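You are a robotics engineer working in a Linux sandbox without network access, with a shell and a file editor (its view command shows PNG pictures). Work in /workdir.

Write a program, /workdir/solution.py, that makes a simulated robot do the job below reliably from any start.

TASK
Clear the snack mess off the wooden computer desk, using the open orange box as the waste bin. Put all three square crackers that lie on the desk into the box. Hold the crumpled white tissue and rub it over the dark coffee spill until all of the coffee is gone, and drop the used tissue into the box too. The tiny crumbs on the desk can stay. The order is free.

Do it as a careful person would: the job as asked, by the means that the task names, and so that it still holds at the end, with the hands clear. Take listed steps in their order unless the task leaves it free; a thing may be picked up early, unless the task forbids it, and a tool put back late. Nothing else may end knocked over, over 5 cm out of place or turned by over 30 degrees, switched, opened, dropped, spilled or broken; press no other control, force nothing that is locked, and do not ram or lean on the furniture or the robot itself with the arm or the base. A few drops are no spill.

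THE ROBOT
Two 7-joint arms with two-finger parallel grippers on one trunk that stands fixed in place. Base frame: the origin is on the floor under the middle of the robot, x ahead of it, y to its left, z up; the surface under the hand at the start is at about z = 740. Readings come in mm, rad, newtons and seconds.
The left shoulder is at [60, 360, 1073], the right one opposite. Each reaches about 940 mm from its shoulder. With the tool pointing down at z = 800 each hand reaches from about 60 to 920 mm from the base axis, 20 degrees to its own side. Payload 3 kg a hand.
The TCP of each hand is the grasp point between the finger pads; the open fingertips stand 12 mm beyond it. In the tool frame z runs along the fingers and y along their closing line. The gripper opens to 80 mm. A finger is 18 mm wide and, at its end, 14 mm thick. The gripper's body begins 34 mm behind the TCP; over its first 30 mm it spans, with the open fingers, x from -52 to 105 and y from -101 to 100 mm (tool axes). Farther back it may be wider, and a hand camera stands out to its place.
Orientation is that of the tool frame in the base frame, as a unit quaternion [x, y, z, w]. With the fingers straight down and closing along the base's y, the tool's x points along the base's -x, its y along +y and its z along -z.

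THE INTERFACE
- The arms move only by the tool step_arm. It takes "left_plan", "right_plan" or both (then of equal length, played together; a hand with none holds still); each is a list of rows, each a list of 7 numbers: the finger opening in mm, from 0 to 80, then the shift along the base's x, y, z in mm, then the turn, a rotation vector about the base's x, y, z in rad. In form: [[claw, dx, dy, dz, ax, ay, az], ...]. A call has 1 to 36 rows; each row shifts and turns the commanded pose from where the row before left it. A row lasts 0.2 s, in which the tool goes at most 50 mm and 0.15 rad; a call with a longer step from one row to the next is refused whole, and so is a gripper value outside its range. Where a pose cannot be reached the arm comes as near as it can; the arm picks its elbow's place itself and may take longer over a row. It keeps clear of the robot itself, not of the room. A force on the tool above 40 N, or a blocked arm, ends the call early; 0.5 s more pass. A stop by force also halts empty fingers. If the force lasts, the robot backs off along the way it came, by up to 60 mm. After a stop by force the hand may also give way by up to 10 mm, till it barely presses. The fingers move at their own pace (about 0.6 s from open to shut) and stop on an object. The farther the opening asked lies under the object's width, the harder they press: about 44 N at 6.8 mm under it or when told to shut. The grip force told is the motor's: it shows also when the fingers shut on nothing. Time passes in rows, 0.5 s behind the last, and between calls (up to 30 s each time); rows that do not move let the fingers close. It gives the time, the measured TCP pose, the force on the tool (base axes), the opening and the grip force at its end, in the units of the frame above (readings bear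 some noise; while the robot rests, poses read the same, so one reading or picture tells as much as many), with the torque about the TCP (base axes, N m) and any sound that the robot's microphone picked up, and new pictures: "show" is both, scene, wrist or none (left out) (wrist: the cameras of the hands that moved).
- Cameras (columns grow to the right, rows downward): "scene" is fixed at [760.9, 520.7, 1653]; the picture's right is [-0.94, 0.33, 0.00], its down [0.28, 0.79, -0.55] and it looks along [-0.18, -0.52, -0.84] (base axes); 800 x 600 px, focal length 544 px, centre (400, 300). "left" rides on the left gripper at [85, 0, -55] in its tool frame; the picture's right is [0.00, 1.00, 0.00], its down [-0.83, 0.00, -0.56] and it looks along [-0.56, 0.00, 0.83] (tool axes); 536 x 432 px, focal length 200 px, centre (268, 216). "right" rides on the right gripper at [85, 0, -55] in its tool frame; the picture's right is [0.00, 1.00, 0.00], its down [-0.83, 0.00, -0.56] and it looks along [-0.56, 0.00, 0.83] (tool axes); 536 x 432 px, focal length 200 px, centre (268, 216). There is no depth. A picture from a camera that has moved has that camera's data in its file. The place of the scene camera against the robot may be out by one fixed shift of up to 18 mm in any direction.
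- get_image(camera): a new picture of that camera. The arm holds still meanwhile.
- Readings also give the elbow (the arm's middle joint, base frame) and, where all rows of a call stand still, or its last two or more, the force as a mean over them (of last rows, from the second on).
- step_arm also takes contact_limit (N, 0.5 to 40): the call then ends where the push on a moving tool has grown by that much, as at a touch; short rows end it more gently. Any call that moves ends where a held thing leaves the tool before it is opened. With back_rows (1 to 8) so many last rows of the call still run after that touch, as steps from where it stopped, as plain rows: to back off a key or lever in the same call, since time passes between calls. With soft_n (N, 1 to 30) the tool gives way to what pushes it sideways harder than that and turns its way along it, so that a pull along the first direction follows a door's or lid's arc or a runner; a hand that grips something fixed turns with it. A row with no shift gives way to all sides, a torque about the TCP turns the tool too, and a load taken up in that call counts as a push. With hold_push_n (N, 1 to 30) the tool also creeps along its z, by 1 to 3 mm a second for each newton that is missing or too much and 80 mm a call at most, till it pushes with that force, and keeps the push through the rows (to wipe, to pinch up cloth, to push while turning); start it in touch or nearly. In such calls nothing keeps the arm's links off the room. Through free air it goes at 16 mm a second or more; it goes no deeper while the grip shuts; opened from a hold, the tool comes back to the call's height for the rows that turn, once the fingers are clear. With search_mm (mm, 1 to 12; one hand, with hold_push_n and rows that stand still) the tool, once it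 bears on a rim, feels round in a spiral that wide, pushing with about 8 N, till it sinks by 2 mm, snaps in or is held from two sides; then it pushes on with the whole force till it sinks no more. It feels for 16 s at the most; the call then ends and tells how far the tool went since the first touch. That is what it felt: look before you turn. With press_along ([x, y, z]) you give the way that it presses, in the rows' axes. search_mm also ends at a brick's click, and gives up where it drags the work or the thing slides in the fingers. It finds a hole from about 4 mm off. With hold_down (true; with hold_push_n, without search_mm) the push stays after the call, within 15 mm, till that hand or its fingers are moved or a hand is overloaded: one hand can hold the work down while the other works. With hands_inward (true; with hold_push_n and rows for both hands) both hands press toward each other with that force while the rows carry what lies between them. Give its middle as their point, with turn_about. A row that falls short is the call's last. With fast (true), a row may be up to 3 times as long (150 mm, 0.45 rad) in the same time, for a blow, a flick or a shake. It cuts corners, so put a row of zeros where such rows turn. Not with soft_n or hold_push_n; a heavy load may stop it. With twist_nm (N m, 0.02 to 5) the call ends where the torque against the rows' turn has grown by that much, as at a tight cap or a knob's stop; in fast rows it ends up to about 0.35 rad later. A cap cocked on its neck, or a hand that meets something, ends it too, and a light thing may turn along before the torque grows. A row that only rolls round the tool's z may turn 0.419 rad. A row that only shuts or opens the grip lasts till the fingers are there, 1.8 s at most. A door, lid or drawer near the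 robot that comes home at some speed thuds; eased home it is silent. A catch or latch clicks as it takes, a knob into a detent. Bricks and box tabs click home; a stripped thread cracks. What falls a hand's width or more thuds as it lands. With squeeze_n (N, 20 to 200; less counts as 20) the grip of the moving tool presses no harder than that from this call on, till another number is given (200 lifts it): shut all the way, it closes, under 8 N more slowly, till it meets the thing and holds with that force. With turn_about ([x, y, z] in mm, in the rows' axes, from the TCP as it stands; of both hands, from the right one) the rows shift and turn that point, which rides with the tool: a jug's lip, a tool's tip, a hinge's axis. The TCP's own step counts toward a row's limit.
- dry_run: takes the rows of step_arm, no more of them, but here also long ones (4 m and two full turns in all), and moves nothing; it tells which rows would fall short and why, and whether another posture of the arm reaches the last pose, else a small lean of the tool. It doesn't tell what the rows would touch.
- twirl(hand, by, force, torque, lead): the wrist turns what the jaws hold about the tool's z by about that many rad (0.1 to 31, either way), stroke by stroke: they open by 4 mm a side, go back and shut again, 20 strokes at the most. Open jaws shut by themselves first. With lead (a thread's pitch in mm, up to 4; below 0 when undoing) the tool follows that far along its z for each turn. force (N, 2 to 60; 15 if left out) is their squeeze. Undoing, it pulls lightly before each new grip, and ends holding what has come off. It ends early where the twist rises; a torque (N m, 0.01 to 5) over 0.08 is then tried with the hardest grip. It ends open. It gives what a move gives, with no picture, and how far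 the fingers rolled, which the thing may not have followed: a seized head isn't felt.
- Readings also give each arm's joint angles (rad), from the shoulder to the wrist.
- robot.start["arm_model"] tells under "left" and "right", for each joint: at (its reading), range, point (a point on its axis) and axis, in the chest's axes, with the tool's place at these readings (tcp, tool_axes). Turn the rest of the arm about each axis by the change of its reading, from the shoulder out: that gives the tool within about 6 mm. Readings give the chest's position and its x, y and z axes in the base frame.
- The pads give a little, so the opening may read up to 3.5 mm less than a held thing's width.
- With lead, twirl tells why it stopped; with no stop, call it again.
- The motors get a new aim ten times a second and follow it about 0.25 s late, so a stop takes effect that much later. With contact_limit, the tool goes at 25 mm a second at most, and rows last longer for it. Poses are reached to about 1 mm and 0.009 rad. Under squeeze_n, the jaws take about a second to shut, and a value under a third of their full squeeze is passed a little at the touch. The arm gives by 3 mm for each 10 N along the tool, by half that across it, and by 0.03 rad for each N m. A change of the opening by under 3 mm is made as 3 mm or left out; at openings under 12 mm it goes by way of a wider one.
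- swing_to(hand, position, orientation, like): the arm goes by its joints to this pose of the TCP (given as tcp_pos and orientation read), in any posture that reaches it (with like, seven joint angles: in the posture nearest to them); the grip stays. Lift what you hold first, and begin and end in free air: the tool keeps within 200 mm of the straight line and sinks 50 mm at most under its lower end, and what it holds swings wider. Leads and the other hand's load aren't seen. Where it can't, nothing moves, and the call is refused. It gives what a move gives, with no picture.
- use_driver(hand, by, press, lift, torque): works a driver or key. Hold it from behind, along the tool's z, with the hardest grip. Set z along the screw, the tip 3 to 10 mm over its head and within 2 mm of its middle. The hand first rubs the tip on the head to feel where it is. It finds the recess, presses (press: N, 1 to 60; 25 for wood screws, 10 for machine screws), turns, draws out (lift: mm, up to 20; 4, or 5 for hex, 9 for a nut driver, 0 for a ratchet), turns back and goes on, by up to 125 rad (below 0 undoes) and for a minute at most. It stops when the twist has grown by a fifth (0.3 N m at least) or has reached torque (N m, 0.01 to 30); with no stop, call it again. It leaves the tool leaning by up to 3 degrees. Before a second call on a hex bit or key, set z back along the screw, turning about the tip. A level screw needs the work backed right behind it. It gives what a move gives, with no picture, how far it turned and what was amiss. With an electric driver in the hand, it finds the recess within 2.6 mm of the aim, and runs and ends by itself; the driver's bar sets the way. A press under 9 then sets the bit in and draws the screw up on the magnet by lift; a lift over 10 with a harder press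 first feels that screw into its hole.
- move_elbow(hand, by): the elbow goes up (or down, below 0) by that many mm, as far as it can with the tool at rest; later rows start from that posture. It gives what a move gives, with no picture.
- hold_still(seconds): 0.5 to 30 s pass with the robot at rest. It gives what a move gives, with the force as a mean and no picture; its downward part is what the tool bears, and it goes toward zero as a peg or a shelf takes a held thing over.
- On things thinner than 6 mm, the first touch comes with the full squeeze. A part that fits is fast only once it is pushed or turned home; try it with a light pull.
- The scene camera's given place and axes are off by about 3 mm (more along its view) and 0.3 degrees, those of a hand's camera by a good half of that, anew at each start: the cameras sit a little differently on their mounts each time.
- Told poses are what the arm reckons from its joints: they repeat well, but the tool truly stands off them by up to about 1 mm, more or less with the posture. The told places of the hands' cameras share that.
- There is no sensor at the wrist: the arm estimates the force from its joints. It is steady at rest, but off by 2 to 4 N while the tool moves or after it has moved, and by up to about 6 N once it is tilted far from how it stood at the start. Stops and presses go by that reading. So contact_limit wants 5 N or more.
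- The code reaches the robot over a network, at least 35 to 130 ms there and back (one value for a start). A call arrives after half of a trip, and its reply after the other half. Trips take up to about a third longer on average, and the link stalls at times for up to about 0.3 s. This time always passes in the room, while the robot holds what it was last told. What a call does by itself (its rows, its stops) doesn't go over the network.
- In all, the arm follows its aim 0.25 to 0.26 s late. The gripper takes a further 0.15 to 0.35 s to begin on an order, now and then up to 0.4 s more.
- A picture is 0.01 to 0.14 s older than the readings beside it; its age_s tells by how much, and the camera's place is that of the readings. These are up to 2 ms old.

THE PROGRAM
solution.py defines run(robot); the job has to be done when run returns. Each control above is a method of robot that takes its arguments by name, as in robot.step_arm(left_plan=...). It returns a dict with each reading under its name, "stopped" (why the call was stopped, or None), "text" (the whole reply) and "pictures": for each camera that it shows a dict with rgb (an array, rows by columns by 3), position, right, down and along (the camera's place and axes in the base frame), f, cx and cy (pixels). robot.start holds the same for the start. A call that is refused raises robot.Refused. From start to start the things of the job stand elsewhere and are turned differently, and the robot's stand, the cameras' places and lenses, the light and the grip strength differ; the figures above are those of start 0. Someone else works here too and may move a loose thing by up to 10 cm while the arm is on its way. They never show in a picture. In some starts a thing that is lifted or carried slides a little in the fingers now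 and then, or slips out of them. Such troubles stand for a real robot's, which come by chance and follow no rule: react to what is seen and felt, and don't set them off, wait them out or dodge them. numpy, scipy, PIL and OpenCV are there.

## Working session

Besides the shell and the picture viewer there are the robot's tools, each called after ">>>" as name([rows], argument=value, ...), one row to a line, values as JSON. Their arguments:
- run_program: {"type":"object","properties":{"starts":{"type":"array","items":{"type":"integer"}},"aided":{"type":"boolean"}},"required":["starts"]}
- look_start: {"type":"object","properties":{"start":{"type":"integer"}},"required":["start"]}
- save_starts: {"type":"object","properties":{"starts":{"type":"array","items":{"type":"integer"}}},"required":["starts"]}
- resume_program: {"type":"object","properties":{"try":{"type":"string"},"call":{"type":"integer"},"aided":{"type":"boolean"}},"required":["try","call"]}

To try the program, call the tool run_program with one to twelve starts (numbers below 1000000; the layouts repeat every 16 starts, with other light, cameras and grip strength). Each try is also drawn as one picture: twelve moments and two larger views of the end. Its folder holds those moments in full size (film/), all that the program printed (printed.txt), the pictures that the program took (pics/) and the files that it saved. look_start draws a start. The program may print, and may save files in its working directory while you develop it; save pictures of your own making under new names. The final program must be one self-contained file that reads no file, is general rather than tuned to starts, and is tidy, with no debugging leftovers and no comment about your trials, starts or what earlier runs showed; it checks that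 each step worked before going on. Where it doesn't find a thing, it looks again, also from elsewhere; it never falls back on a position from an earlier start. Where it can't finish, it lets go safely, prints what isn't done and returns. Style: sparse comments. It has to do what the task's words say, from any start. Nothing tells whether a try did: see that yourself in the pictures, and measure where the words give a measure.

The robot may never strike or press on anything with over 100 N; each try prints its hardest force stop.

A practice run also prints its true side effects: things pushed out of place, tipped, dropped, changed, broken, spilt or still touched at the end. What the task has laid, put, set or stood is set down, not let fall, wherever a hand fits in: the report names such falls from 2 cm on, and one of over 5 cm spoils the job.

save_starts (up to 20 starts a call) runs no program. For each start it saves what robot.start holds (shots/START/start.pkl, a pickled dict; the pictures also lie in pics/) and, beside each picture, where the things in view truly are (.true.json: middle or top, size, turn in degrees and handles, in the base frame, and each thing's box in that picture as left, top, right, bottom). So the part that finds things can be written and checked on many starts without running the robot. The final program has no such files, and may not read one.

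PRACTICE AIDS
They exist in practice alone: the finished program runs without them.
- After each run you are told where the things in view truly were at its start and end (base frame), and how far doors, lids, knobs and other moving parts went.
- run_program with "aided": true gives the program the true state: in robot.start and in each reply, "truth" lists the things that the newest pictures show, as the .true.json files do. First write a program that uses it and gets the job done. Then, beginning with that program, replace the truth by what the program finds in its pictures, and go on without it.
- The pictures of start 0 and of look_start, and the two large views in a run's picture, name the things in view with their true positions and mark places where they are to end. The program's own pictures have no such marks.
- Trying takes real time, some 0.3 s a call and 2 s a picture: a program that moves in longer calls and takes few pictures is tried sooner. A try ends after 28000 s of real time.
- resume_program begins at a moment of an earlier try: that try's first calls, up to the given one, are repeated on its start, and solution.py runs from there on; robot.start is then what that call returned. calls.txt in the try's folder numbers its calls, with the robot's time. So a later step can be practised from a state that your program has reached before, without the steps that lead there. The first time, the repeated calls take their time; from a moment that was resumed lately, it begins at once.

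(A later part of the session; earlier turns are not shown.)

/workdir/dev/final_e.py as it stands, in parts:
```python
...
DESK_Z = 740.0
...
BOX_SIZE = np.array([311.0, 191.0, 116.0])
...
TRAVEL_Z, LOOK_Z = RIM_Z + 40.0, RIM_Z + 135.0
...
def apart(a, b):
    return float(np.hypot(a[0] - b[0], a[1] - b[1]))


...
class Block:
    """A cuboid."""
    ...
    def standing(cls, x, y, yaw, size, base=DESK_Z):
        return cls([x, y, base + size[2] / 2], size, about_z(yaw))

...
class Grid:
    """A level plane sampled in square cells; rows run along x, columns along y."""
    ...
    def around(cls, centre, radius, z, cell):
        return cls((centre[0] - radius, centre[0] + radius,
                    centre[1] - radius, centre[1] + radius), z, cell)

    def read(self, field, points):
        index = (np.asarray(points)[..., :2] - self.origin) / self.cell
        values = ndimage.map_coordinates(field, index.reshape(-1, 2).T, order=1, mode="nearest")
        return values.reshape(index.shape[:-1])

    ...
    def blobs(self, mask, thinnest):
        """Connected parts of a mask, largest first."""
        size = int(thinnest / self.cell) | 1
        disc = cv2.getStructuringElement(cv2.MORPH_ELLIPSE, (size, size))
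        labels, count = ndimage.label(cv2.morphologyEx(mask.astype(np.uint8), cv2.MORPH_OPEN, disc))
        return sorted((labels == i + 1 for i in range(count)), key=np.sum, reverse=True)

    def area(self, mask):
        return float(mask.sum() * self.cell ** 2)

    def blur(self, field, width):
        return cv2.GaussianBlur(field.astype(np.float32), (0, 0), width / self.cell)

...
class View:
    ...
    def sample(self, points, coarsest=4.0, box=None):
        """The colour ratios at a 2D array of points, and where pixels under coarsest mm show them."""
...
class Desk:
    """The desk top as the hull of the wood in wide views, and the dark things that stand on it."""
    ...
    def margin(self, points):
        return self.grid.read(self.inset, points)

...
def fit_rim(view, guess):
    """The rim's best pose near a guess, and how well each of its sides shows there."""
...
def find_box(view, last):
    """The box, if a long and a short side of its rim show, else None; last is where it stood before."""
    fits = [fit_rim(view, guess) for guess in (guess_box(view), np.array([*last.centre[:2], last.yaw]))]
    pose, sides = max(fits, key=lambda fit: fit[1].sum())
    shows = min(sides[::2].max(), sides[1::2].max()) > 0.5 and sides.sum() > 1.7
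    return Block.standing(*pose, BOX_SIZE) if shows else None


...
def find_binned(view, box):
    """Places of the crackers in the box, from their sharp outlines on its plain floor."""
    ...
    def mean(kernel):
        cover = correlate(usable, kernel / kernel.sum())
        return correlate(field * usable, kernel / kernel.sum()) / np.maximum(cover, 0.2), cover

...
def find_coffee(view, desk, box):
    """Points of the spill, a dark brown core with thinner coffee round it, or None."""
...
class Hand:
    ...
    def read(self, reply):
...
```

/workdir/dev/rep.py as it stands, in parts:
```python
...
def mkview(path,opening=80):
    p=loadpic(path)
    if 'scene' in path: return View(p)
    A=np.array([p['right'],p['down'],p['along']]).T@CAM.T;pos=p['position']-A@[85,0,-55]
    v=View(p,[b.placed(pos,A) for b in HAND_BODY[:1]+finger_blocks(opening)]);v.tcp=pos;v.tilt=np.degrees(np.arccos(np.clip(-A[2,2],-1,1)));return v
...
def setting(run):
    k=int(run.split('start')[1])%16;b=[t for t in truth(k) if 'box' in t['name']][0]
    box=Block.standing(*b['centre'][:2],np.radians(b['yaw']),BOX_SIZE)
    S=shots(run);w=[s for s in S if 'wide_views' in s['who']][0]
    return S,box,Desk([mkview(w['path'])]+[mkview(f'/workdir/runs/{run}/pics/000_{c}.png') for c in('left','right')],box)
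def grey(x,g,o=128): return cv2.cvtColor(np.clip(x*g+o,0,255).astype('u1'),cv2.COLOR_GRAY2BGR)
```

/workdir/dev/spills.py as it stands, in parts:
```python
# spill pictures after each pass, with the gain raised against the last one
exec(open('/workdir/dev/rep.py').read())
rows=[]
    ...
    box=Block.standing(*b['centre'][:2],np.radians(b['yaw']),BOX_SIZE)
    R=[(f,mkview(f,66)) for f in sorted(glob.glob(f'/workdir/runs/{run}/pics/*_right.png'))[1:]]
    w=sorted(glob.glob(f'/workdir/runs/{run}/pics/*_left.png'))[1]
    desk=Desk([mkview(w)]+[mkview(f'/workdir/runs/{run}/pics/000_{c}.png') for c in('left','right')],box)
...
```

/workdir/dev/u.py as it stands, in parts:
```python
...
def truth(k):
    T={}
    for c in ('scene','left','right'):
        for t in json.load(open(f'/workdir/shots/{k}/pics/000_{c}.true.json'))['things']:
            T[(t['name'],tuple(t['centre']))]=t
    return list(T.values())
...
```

View /tmp/c.png

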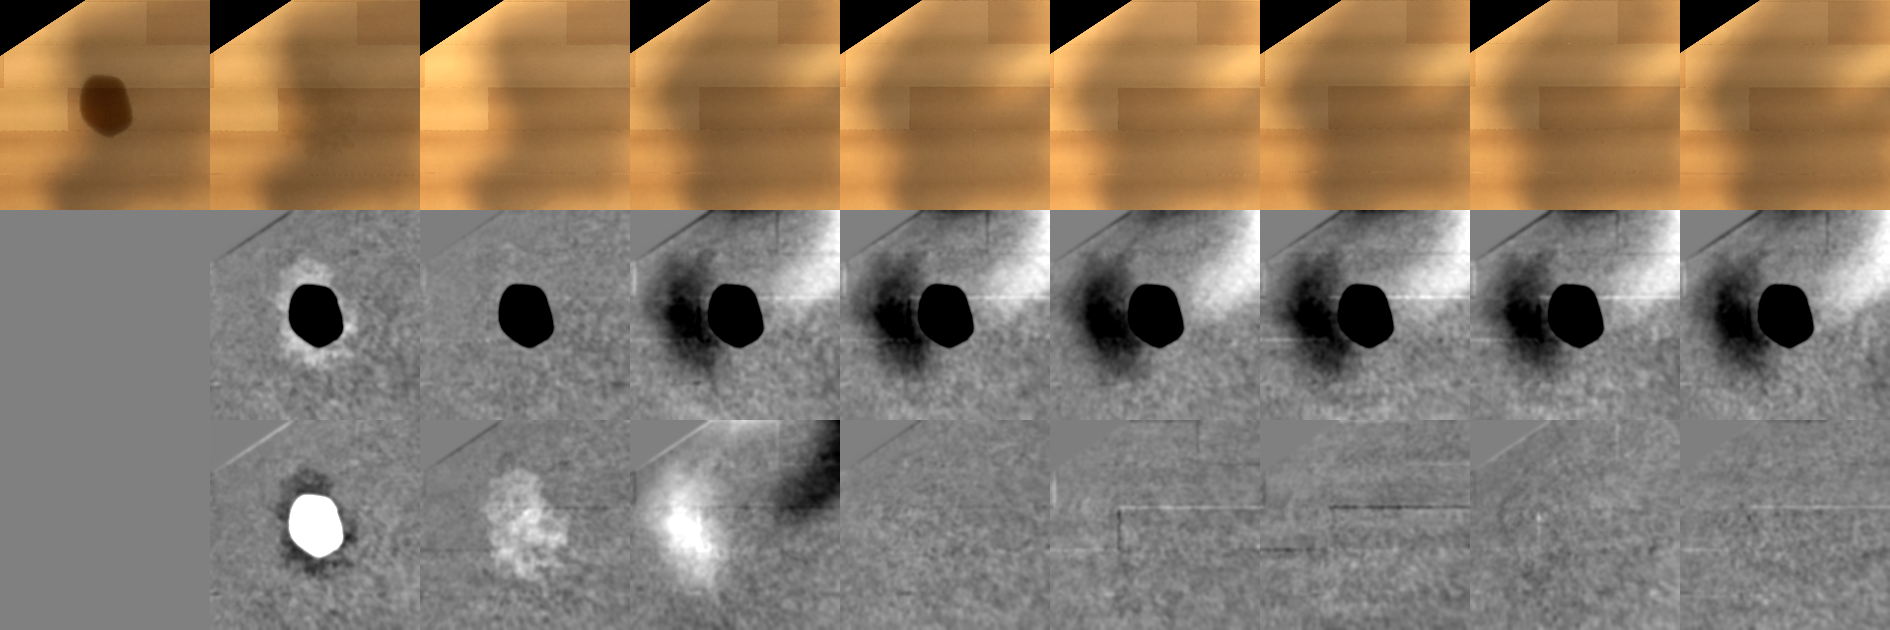

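View /workdir/runs/043_start258/film.png

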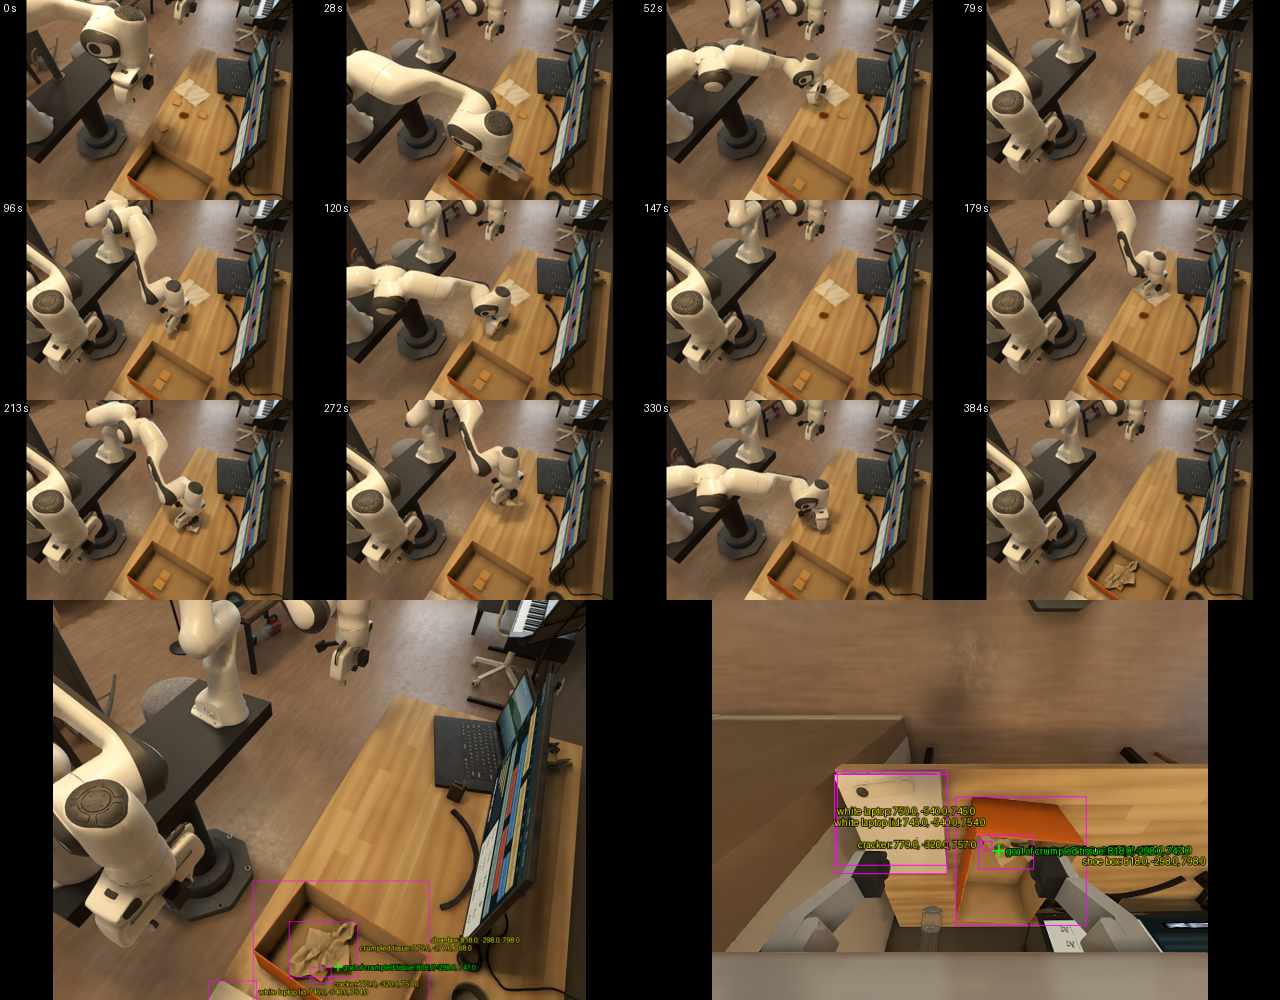

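```bash
cd /workdir && cat > /tmp/c3.py <<'EOF'
exec(open('/workdir/dev/rep.py').read())
import os,pickle
def film2(view, other, centre, desk, box,k):
    grid = Grid.around(centre, 100, DESK_Z, 1.5)
    (_, yellow, light, seen), (_, other_yellow, other_light, other_seen) = (v.sample(grid.points, box=box) for v in (view, other))
    usable = seen & other_seen & (desk.margin(grid.points) > 12)
    change = yellow - other_yellow; lit=light-other_light
    change-=np.median(change[usable]); lit-=np.median(lit[usable])
    change = grid.blur(np.clip(change-k*np.maximum(grid.blur(lit,3.5),0), -0.06, 0.2) * usable, 3.5)
    noise = 1.5 * np.median(np.abs(change[usable]))
    stains = [blob for blob in grid.blobs(change > max(0.02, 3 * noise), 7) if grid.area(blob) > 120]
    return [(int(grid.area(b)),round(float(change[b].mean()),3),round(float(lit[b].mean()),3)) for b in stains]
for run in sorted(os.listdir('/workdir/runs')):
    if run[:3] not in('019','027','041','042','043'): continue
    k=int(run.split('start')[1])%16;b=[t for t in truth(k) if 'box' in t['name']][0]
    box=Block.standing(*b['centre'][:2],np.radians(b['yaw']),BOX_SIZE)
    R=[(f,mkview(f,54)) for f in sorted(glob.glob(f'/workdir/runs/{run}/pics/*_right.png'))[1:]]
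    w=sorted(glob.glob(f'/workdir/runs/{run}/pics/*_left.png'))[1]
    desk=Desk([mkview(w)]+[mkview(f'/workdir/runs/{run}/pics/000_{c}.png') for c in('left','right')],box)
    sp=[(f,v) for f,v in R if abs(v.tilt-11.46)<1 and abs(v.tcp[2]-TRAVEL_Z)<6][1:]
    cf=find_coffee(sp[0][1],desk,box)
    if cf is None: print(run,'?');continue
    c=cf.mean(0);out=[]
    for i,(f,v) in list(enumerate(sp))[1:4]:
        out.append(f"{i}: F{film2(v,sp[0][1],c,desk,box,0)}->{[s[0] for s in film2(v,sp[0][1],c,desk,box,0.4)]}"+(f" T{film2(sp[i-1][1],v,c,desk,box,0)}->{[s[0] for s in film2(sp[i-1][1],v,c,desk,box,0.4)]}" if i>1 else ''))
    print(run[-3:],len(sp)-1,' | '.join(out).replace('F[]->[]','').replace('T[]->[]',''))
EOF
python3 /tmp/c3.py
```

```text
208 3 1: F[(283, 0.035, 0.002), (193, 0.029, -0.031)]->[] | 2:  T[(2913, 0.027, -0.038)]->[607, 306, 218, 121] | 3:  
209 3 1: F[(1824, 0.032, -0.049), (292, 0.032, -0.044)]->[1325, 227, 225] | 2:  T[(2913, 0.036, -0.045), (238, 0.035, -0.056)]->[1383, 121] | 3:  
210 3 1: F[(267, 0.035, -0.082)]->[141] | 2:  T[(3654, 0.039, -0.06), (130, 0.025, -0.038)]->[2214, 198] | 3:  
211 3 1: F[(1298, 0.034, -0.048), (171, 0.026, -0.042)]->[1075] | 2:  T[(3456, 0.038, -0.05)]->[1656, 193] | 3:  
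212 3 1: F[(1437, 0.034, -0.022), (382, 0.029, -0.055), (243, 0.03, -0.067), (191, 0.031, -0.041), (171, 0.024, -0.026)]->[407, 254, 180, 159] | 2:  T[(4333, 0.037, -0.042), (195, 0.031, -0.032)]->[1683] | 3:  
213 5 1: F[(2063, 0.032, -0.051), (319, 0.025, -0.036), (279, 0.024, -0.031)]->[1518] | 2:  T[(2767, 0.033, -0.05), (659, 0.032, -0.047)]->[306, 166, 128] | 3:  
214 3 1: F[(389, 0.028, -0.035), (211, 0.027, -0.025)]->[324, 162] | 2:  T[(4016, 0.031, -0.039)]->[3845] | 3:  
215 3 1: F[(1507, 0.029, -0.035), (409, 0.026, -0.037)]->[1395, 346] | 2:  T[(4612, 0.029, -0.041)]->[738, 324] | 3:  
216 3 1: F[(139, 0.043, 0.035)]->[] | 2:  T[(180, 0.031, -0.034), (157, 0.034, -0.043), (121, 0.035, -0.03)]->[] | 3:  
217 3 1: F[(135, 0.022, -0.026)]->[] | 2:  T[(2427, 0.028, -0.037)]->[2322] | 3:  
218 3 1: F[(364, 0.046, -0.054)]->[267] | 2:  T[(348, 0.041, -0.045), (330, 0.042, -0.045), (243, 0.043, -0.042)]->[] | 3:  
219 3 1: F[(623, 0.03, -0.039), (337, 0.031, -0.039), (155, 0.03, -0.038)]->[267, 231] | 2:  T[(731, 0.031, -0.044), (297, 0.028, -0.042), (180, 0.03, -0.05), (162, 0.03, -0.031)]->[] | 3:  
220 3 1: F[(1086, 0.034, -0.061), (985, 0.033, -0.048), (389, 0.034, -0.062), (135, 0.025, -0.032)]->[551, 504, 229] | 2:  T[(4151, 0.045, -0.063), (279, 0.035, -0.038)]->[1424, 299, 182] | 3:  
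221 3 1: F[(684, 0.024, -0.041), (618, 0.031, -0.029), (443, 0.027, -0.033), (290, 0.034, 0.009), (198, 0.026, -0.026)]->[411, 310, 207, 166] | 2:  T[(3341, 0.036, -0.054)]->[1561] | 3:  
222 3 1: F[(265, 0.04, -0.013), (166, 0.046, 0.035)]->[] | 2:  T[(317, 0.037, -0.044), (159, 0.037, -0.056)]->[] | 3:  
223 3 1: F[(2157, 0.03, -0.039), (652, 0.03, -0.031), (227, 0.029, -0.089)]->[542, 456, 198] | 2:  T[(4893, 0.053, -0.093)]->[2981] | 3:  
224 3 1: F[(405, 0.044, -0.009), (128, 0.047, 0.035)]->[164] | 2:  T[(1338, 0.038, -0.036)]->[393] | 3:  
225 3 1: F[(1093, 0.027, -0.013), (632, 0.031, 0.012), (564, 0.032, -0.054)]->[456, 240] | 2:  T[(4824, 0.028, -0.041)]->[1120, 137] | 3:  
226 3 1: F[(1413, 0.033, -0.036), (616, 0.029, -0.052), (164, 0.029, -0.028), (137, 0.027, -0.032)]->[706, 130] | 2:  T[(4266, 0.034, -0.026), (148, 0.028, -0.025)]->[713, 560] | 3:  
227 3 1: F[(1347, 0.031, -0.049), (983, 0.034, -0.062), (940, 0.032, -0.052)]->[931, 798, 666] | 2:  T[(4461, 0.036, -0.058), (137, 0.034, -0.043)]->[294, 166, 157, 148, 135] | 3:  
229 3 1: F[(810, 0.027, -0.058), (204, 0.025, -0.048)]->[607, 204] | 2:  T[(3579, 0.029, -0.048)]->[2931, 150] | 3:  
231 3 1: F[(760, 0.031, -0.035), (569, 0.031, -0.035)]->[441, 348] | 2:  T[(2061, 0.029, -0.033), (753, 0.029, -0.042), (391, 0.03, -0.036)]->[407, 159] | 3:  
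234 3 1: F[(983, 0.036, -0.038), (148, 0.029, -0.043)]->[362, 344] | 2:  T[(3096, 0.032, -0.041)]->[] | 3:  
235 3 1: F[(1255, 0.028, -0.04), (560, 0.023, -0.057)]->[947, 483] | 2:  T[(3903, 0.03, -0.038)]->[765, 220, 130] | 3:  
236 3 1: F[(1005, 0.027, -0.022), (717, 0.047, -0.088), (391, 0.031, -0.023), (267, 0.031, -0.044), (132, 0.032, -0.042)]->[524, 150] | 2:  T[(4227, 0.035, -0.055), (182, 0.027, -0.027)]->[1064, 258, 141] | 3:  
237 3 1: F[(771, 0.035, -0.046), (760, 0.029, -0.037), (227, 0.027, -0.037), (177, 0.027, -0.012)]->[513, 175] | 2:  T[(3062, 0.034, -0.05)]->[569, 126] | 3:  
238 3 1: F[(517, 0.026, -0.017)]->[357] | 2:  T[(2508, 0.027, -0.039), (252, 0.025, -0.017), (184, 0.024, -0.002), (166, 0.023, -0.037)]->[1327] | 3:  
239 3 1: F[(933, 0.073, -0.128), (834, 0.036, -0.065), (155, 0.03, -0.038)]->[837, 720] | 2:  T[(3334, 0.063, -0.108)]->[2472] | 3:  
240 3 1: F[(897, 0.029, -0.03), (222, 0.028, -0.024), (209, 0.03, 0.005), (166, 0.034, 0.008)]->[380] | 2:  T[(2956, 0.03, -0.035), (177, 0.026, -0.032)]->[1014] | 3:  
241 3 1: F[(2121, 0.03, -0.04)]->[1449, 333] | 2:  T[(4250, 0.028, -0.044)]->[4248] | 3:  
242 3 1: F[(1620, 0.036, -0.052), (794, 0.03, -0.046), (141, 0.03, -0.07)]->[902, 375, 121] | 2:  T[(4731, 0.045, -0.063)]->[1167, 506, 132] | 3:  
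243 3 1: F[(1309, 0.029, -0.043), (213, 0.023, -0.031), (184, 0.025, -0.031)]->[1260, 182] | 2:  T[(3278, 0.027, -0.038)]->[886, 220] | 3:  
244 3 1: F[(1255, 0.04, -0.042), (326, 0.035, -0.056)]->[470] | 2:  T[(2389, 0.041, -0.062), (306, 0.035, -0.038)]->[297, 279] | 3:  
245 3 1: F[(425, 0.027, -0.034), (373, 0.025, -0.036), (252, 0.026, -0.03)]->[319, 317, 184] | 2:  T[(3170, 0.027, -0.04)]->[3159] | 3:  
246 3 1: F[(558, 0.037, -0.038), (321, 0.035, -0.047), (209, 0.04, -0.027)]->[321, 202, 128] | 2:  T[(1777, 0.037, -0.036), (164, 0.033, -0.036), (144, 0.037, -0.062)]->[470] | 3:  
247 3 1: F[(1307, 0.028, -0.043), (317, 0.024, -0.036)]->[1165, 231] | 2:  T[(3658, 0.027, -0.04), (132, 0.024, -0.03)]->[832, 229] | 3:  
241 3 1: F[(1226, 0.035, -0.037), (279, 0.033, -0.082), (249, 0.029, -0.072)]->[967, 240, 204] | 2:  T[(4707, 0.037, -0.06)]->[4668] | 3:  
248 3 1: F[(747, 0.026, -0.039), (488, 0.03, -0.036), (236, 0.023, -0.042)]->[661, 384, 195] | 2:  T[(3798, 0.029, -0.043), (416, 0.025, -0.033)]->[3242, 222] | 3:  
249 3 1: F[(918, 0.03, -0.042), (729, 0.027, -0.044), (312, 0.033, -0.059)]->[823, 623, 263] | 2:  T[(5161, 0.038, -0.056)]->[4225] | 3:  
250 3 1: F[(1746, 0.035, -0.051)]->[924, 173] | 2:  T[(1707, 0.037, -0.052), (128, 0.041, -0.09)]->[200, 180] | 3:  
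251 3 1: F[(1561, 0.028, -0.045), (533, 0.03, -0.039), (238, 0.026, -0.042), (180, 0.025, -0.055)]->[560, 351, 166, 137] | 2:  T[(1458, 0.036, -0.053), (155, 0.034, -0.06)]->[] | 3:  
252 3 1: F[(1381, 0.036, -0.047), (157, 0.029, -0.037)]->[1080] | 2:  T[(2070, 0.042, -0.034)]->[501, 290] | 3:  
253 2 1:  | 2:  T[(123, 0.033, -0.051)]->[]
254 3 1: F[(1383, 0.034, -0.042)]->[922] | 2:  T[(4558, 0.031, -0.05)]->[3755] | 3:  
255 8 1: F[(931, 0.031, -0.026), (704, 0.028, -0.041), (177, 0.026, 0.023), (171, 0.03, -0.055)]->[594, 589, 126] | 2:  T[(4655, 0.033, -0.037)]->[2495] | 3: F[(1874, 0.064, 0.238)]->[] T[(3397, 0.066, 0.388)]->[]
256 3 1: F[(627, 0.029, -0.009), (144, 0.025, -0.023)]->[135] | 2:  T[(1811, 0.026, -0.034)]->[474, 474] | 3:  
257 4 1: F[(576, 0.033, -0.035), (191, 0.035, -0.012)]->[576, 191] | 2: F[(1262, 0.036, -0.052), (1262, 0.027, -0.042), (209, 0.027, -0.044)]->[1183, 639, 429] T[(2817, 0.155, -0.606)]->[2810] | 3:  T[(4740, 0.04, -0.063), (227, 0.023, -0.053), (137, 0.023, -0.047)]->[3755]
258 3 1: F[(310, 0.035, -0.024), (276, 0.036, -0.043), (186, 0.036, -0.056), (186, 0.037, -0.058)]->[] | 2:  T[(1554, 0.042, -0.051), (180, 0.038, -0.042)]->[756] | 3:  
259 3 1: F[(1003, 0.041, -0.022)]->[445] | 2:  T[(348, 0.037, -0.044), (337, 0.034, -0.026), (328, 0.037, -0.034), (130, 0.04, -0.047)]->[] | 3:  
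```

```bash
cd /workdir && cat > /tmp/c4.py <<'EOF'
exec(open('/workdir/dev/rep.py').read())
import os,pickle
for run in sorted(os.listdir('/workdir/runs')):
    if run[:3] not in('019','027','041','042','043'): continue
    k=int(run.split('start')[1])%16;b=[t for t in truth(k) if 'box' in t['name']][0]
    box=Block.standing(*b['centre'][:2],np.radians(b['yaw']),BOX_SIZE)
    R=[(f,mkview(f,54)) for f in sorted(glob.glob(f'/workdir/runs/{run}/pics/*_right.png'))[1:]]
    out=''
    for f,v in R:
        if abs(v.tilt-11.46)<1 and abs(v.tcp[2]-TRAVEL_Z)<6: out+='~'
        elif apart(v.tcp,box.centre)<30 and v.tcp[2]>970: out+=str(len(find_binned(v,box)))
        elif v.tcp[2]<775: out+=' '
    print(run[-3:],out)
EOF
python3 /tmp/c4.py
```

```text
208 0 01 12 233~~~~~331
209 0 01 12 233~~~~~331
210 0 01 12 222~~~~~221
211 0 01 12 222~~~~~220
212 0 01 12 233~~~~~332
213 0 01 12 222~~~~~~~201
214 0 01   12 222~~~~~221
215 0 01 12 222~~~~~221
216 0 01 12 222~~~~~220
217 0 01 12 222~~~~~221
218 0  01 12 233~~~~~333
219 0 01 122 233~~~~~332
220 0  01 12  233~~~~~321
221 0 01 12 233~~~~~331
222 0 01 12 233~~~~~331
223 0  122222~~~~~22221222
224 0 01 1 233~~~~~331
225 0 01 12  233~~~~~331
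226 0 01 12 222~~~~~221
227 0 01 12 222~~~~~211
229 0 01 12 222~~~~~220
231 0 01 12 222~~~~~201
234 0 01 12 233~~~~~312
235 0 01 12 2 233~~~~~332
236 0 01 12 233~~~~~331
237 0 01 12 233~~~~~332
238 0 01 12 233~~~~~332
239 0 01 12 23~~~~~331
240 0 01 12 233~~~~~330
241 0 01 12 233~~~~~331
242 0 01 12 222~~~~~220
243 000 0111 12 222333333~~~~~3333330
244 0 01 12 2 233~~~~~332
245 0 01 12 222~~~~~221
246 0 01 12 222~~~~~222
247 0 01 12 222~~~~~220
241 0 01 12 233~~~~~321
248 0 011 12 222~~~~~220
249 0 01 12 222~~~~~220
250 0 01 12 233~~~~~321
251 0 01 12 233~~~~~331
252 0 01 12 233~~~~~301
253 0 01 122 233~~~~332
254 0 01 12 233~~~~~321
255 0 01  1222 23333~~~~~~~~~~321
256 0 01 12 233~~~~~332
257 0 0~ 12 233~~~~~331
258 0 01 1 2222~~~~~20000
259 0 01 12 233~~~~~331
```

```bash
cd /workdir && python3 dev/spills.py 043_start253 043_start258 043_start259 043_start250; cat > /tmp/c5.py <<'EOF'
exec(open('/workdir/dev/rep.py').read())
import os,pickle
ims=[]
for run in ['041_start243','043_start255','043_start259','041_start239','043_start248','043_start253']:
    k=int(run.split('start')[1])%16;b=[t for t in truth(k) if 'box' in t['name']][0]
    box=Block.standing(*b['centre'][:2],np.radians(b['yaw']),BOX_SIZE)
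    R=[(f,mkview(f,54)) for f in sorted(glob.glob(f'/workdir/runs/{run}/pics/*_right.png'))[1:]]
    print(run,box.centre)
    n=0
    for f,v in R:
        if apart(v.tcp,box.centre)<40 and v.tcp[2]>970:
            pose,sides=fit_rim(v,np.array([*box.centre[:2],box.yaw]))
            print('  ',f[-13:-10],v.tcp.round(),(pose[:2]-box.centre[:2]).round(1),sides,round(sides.sum(),2),find_box(v,box) is not None)
            if find_box(v,box) is None and n<2: ims.append(cv2.imread(f));n+=1
ims=ims[:6]
while len(ims)<6: ims.append(ims[0]*0)
cv2.imwrite('/tmp/b.png',np.vstack([np.hstack(ims[:3]),np.hstack(ims[3:])]))
EOF
python3 /tmp/c5.py
```

```text
041_start243 [ 814. -212.  798.]
   002 [ 810. -217.  990.] [-0.5 -0.2] [0.46 0.99 0.38 0.74] 2.58 False
   004 [ 817. -216.  992.] [-0.2  0.1] [0.49 0.99 0.38 0.76] 2.63 False
   006 [ 806. -218. 1071.] [-0.1  0. ] [0.71 0.99 0.65 0.71] 3.06 True
   027 [ 814. -211.  991.] [-0.6 -0.1] [0.59 0.99 0.49 0.63] 2.7 True
   039 [ 813. -213.  991.] [2.  3.3] [0.29 0.64 0.33 0.94] 2.19 False
   041 [ 817. -209.  991.] [2.2 7.6] [-0.33  0.48  0.61  0.85] 1.61 False
   048 [ 816. -203. 1032.] [-0.2  0.5] [0.69 0.99 0.59 0.74] 3.02 True
   087 [ 813. -212.  991.] [-0.6 -0.5] [0.55 0.98 0.45 0.62] 2.61 True
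   098 [ 814. -212.  991.] [2.2 7.2] [-0.41  0.54  0.69  0.91] 1.73 True
   133 [ 816. -214.  990.] [-0.5 -0.2] [0.39 0.99 0.24 0.7 ] 2.32 False
   134 [ 816. -214.  990.] [-0.5 -0.2] [0.41 0.99 0.2  0.71] 2.31 False
   136 [ 807. -219. 1071.] [-0.  -0.2] [0.65 0.99 0.59 0.66] 2.9 True
   148 [ 814. -212.  991.] [-0.6  0.3] [0.47 0.99 0.35 0.67] 2.48 False
   150 [ 816. -216.  992.] [-0.3 -0.2] [0.44 0.99 0.25 0.75] 2.43 False
   152 [ 806. -218. 1071.] [-0.1 -0.4] [0.64 0.99 0.54 0.59] 2.76 True
   154 [ 815. -212.  992.] [-0.1  0.3] [0.34 1.   0.11 0.65] 2.1 False
   157 [ 816. -216.  990.] [ 0.1 -0.2] [0.41 1.   0.33 0.64] 2.38 False
   159 [ 807. -219. 1071.] [ 0.2 -0.1] [0.66 0.99 0.57 0.62] 2.83 True
   215 [ 814. -212.  992.] [-0.6 -0. ] [0.37 0.99 0.2  0.71] 2.27 False
   217 [ 816. -215.  991.] [-0.5 -0.6] [ 0.34  0.98 -0.01  0.68] 1.99 False
   219 [ 807. -218. 1071.] [ 0.  -0.2] [0.64 0.99 0.55 0.63] 2.82 True
   241 [ 814. -212.  991.] [ 0.1 -0.5] [ 0.31  1.    0.17 -0.01] 1.47 False
   243 [ 816. -216.  991.] [ 1.  -0.4] [ 0.36  1.    0.17 -0.  ] 1.53 False
   245 [ 808. -219. 1071.] [-0.1  0. ] [0.49 0.99 0.59 0.22] 2.29 True
   253 [ 814. -212.  991.] [2.5 7.8] [-0.29  0.58  0.63  0.88] 1.79 True
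043_start255 [ 801. -223.  798.]
   003 [ 797. -222.  990.] [-3.7  2.1] [0.3  0.99 0.2  0.77] 2.27 False
   044 [ 796. -226.  990.] [-3.  1.] [0.6 1.  0.5 0.7] 2.81 True
   054 [ 797. -221.  991.] [-3.3  1.9] [0.58 1.   0.55 0.8 ] 2.93 True
   112 [ 798. -221.  990.] [-3.4  1.7] [0.59 1.   0.59 0.84] 3.01 True
   124 [ 799. -221.  989.] [ 3.4 -0.1] [0.44 0.81 0.4  0.93] 2.58 False
   126 [ 805. -221.  990.] [ 3.9 -0.3] [0.34 0.77 0.13 0.92] 2.17 False
   129 [ 805. -227. 1070.] [ 3.2 -0.4] [0.84 0.93 0.85 0.96] 3.57 True
   167 [ 803. -224.  990.] [-3.  2.] [0.59 1.   0.6  0.73] 2.92 True
   178 [ 800. -221.  991.] [ 3.7 -0.6] [0.25 0.77 0.14 0.95] 2.11 False
   180 [ 805. -228.  990.] [ 3.8 -0.4] [0.39 0.83 0.34 0.94] 2.5 False
   182 [ 805. -222. 1070.] [ 3.5 -1. ] [0.72 0.91 0.71 0.95] 3.29 True
   184 [ 806. -224.  989.] [ 4.2 -6.6] [ 0.82  0.4  -0.15  0.86] 1.93 True
   320 [ 804. -219.  990.] [-2.5  1.1] [0.64 1.   0.53 0.77] 2.93 True
   339 [ 797. -222.  990.] [-3.3  0.9] [0.52 1.   0.34 0.15] 2.01 True
   347 [ 797. -223.  990.] [-3.7  2.1] [0.46 1.   0.43 0.83] 2.71 False
043_start259 [ 814. -212.  798.]
   003 [ 810. -210.  992.] [-1.9  2.7] [0.94 1.   0.92 0.81] 3.67 True
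   023 [ 811. -210.  991.] [-0.9  2.5] [0.94 1.   0.92 0.77] 3.63 True
   035 [ 812. -210.  992.] [ 2.1 -0.8] [0.9  0.97 0.87 0.99] 3.74 True
   076 [ 816. -211.  991.] [ 2.5 -1. ] [0.87 0.75 0.87 0.97] 3.46 True
   085 [ 817. -214.  990.] [ 1.7 -0.8] [0.89 0.96 0.87 0.99] 3.71 True
   120 [ 816. -212.  992.] [-1.5  1.9] [0.93 1.   0.92 0.86] 3.72 True
   130 [ 813. -211.  992.] [-1.   2.4] [0.94 1.   0.93 0.74] 3.6 True
   131 [ 813. -210.  992.] [-1.2  2.3] [0.93 1.   0.92 0.72] 3.56 True
   188 [ 813. -210.  993.] [-0.9  2.1] [0.94 1.   0.93 0.69] 3.55 True
   208 [ 812. -210.  991.] [-0.6  2.2] [0.94 1.   0.93 0.17] 3.03 True
   216 [ 813. -211.  991.] [ 2.2 -0.9] [0.88 0.93 0.86 0.99] 3.66 True
041_start239 [ 801. -223.  798.]
   003 [ 797. -227.  990.] [-0.4 -1.7] [0.95 1.   0.93 0.8 ] 3.68 True
   044 [ 800. -224.  991.] [-0.7 -2.2] [0.95 1.   0.91 0.77] 3.63 True
   053 [ 801. -224.  992.] [ 0.2 -1.6] [0.96 1.   0.93 0.83] 3.71 True
   094 [ 801. -224.  991.] [1.1 0. ] [0.92 0.51 0.89 0.99] 3.31 True
   103 [ 803. -223.  991.] [1.1 0.3] [0.92 0.92 0.88 0.99] 3.71 True
   145 [ 803. -223.  991.] [ 0.4 -1.9] [0.94 1.   0.92 0.66] 3.52 True
   151 [ 802. -225.  992.] [0.9 0.3] [0.91 0.95 0.88 1.  ] 3.74 True
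   211 [ 802. -223.  992.] [ 0.1 -1.7] [0.95 1.   0.92 0.72] 3.58 True
   232 [ 802. -225.  990.] [ 1.2 -1.6] [ 0.94  1.    0.93 -0.04] 2.82 True
   240 [ 802. -224.  991.] [-0.1 -1.7] [0.95 1.   0.92 0.76] 3.63 True
043_start248 [ 755. -150.  798.]
   003 [ 756. -151.  991.] [ 5.1 -1.5] [-0.08  0.65  0.95  0.87] 2.39 True
   034 [ 760. -153.  991.] [ 5.3 -1.5] [-0.05  0.66  0.94  0.91] 2.47 True
   043 [ 760. -152.  992.] [ 5.4 -1.5] [-0.05  0.69  0.94  0.9 ] 2.48 True
   044 [ 760. -152.  992.] [ 5.5 -1.5] [-0.06  0.71  0.92  0.91] 2.49 True
   087 [ 760. -151.  990.] [ 5.6 -1.5] [-0.06  0.67  0.95  0.89] 2.44 True
   096 [ 760. -151.  991.] [ 5.6 -1.5] [-0.05  0.69  0.94  0.84] 2.42 True
   132 [ 761. -153.  991.] [ 5.  -1.5] [-0.06  0.47  0.96  0.91] 2.27 True
   142 [ 760. -152.  990.] [ 5.8 -1.5] [-0.04  0.67  0.93  0.87] 2.43 True
   143 [ 760. -152.  990.] [ 5.6 -1.5] [-0.04  0.66  0.95  0.85] 2.42 True
   202 [ 760. -152.  991.] [ 5.9 -1.5] [-0.03  0.51  0.94  0.92] 2.34 True
   222 [ 760. -151.  991.] [ 4.9 -0.1] [-0.02 -0.03  0.97  0.99] 1.91 True
   230 [ 759. -150.  991.] [ 5.3 -1.5] [-0.05  0.74  0.95  0.84] 2.48 True
043_start253 [ 755. -200.  798.]
   002 [ 757. -203.  991.] [-1.3  1.5] [0.9  0.99 0.97 0.83] 3.7 True
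   022 [ 753. -197.  992.] [2.4 0. ] [0.93 0.79 0.98 1.  ] 3.7 True
   031 [ 757. -200.  991.] [ 2.4 -1. ] [0.92 0.81 0.98 1.  ] 3.7 True
   046 [ 757. -201.  991.] [ 2.3 -1. ] [0.91 0.39 0.96 1.  ] 3.26 True
   057 [ 758. -201.  992.] [ 2.3 -0.5] [0.93 0.83 0.98 1.  ] 3.74 True
   058 [ 757. -201.  992.] [ 2.2 -0.5] [0.91 0.81 0.97 1.  ] 3.69 True
   116 [ 757. -200.  991.] [ 2. -1.] [0.93 0.48 0.97 1.  ] 3.38 True
   126 [ 757. -201.  990.] [-1.   2.3] [0.9  0.99 0.97 0.79] 3.66 True
   128 [ 754. -198.  992.] [-1.5  1.6] [0.91 1.   0.98 0.77] 3.66 True
   172 [ 753. -196.  990.] [2. 0.] [0.94 0.86 0.99 1.  ] 3.79 True
   192 [ 756. -200.  992.] [-1.8  0.8] [0.9  1.   0.95 0.02] 2.87 True
   200 [ 754. -198.  991.] [-0.9  2.2] [0.92 1.   0.98 0.7 ] 3.6 True
```

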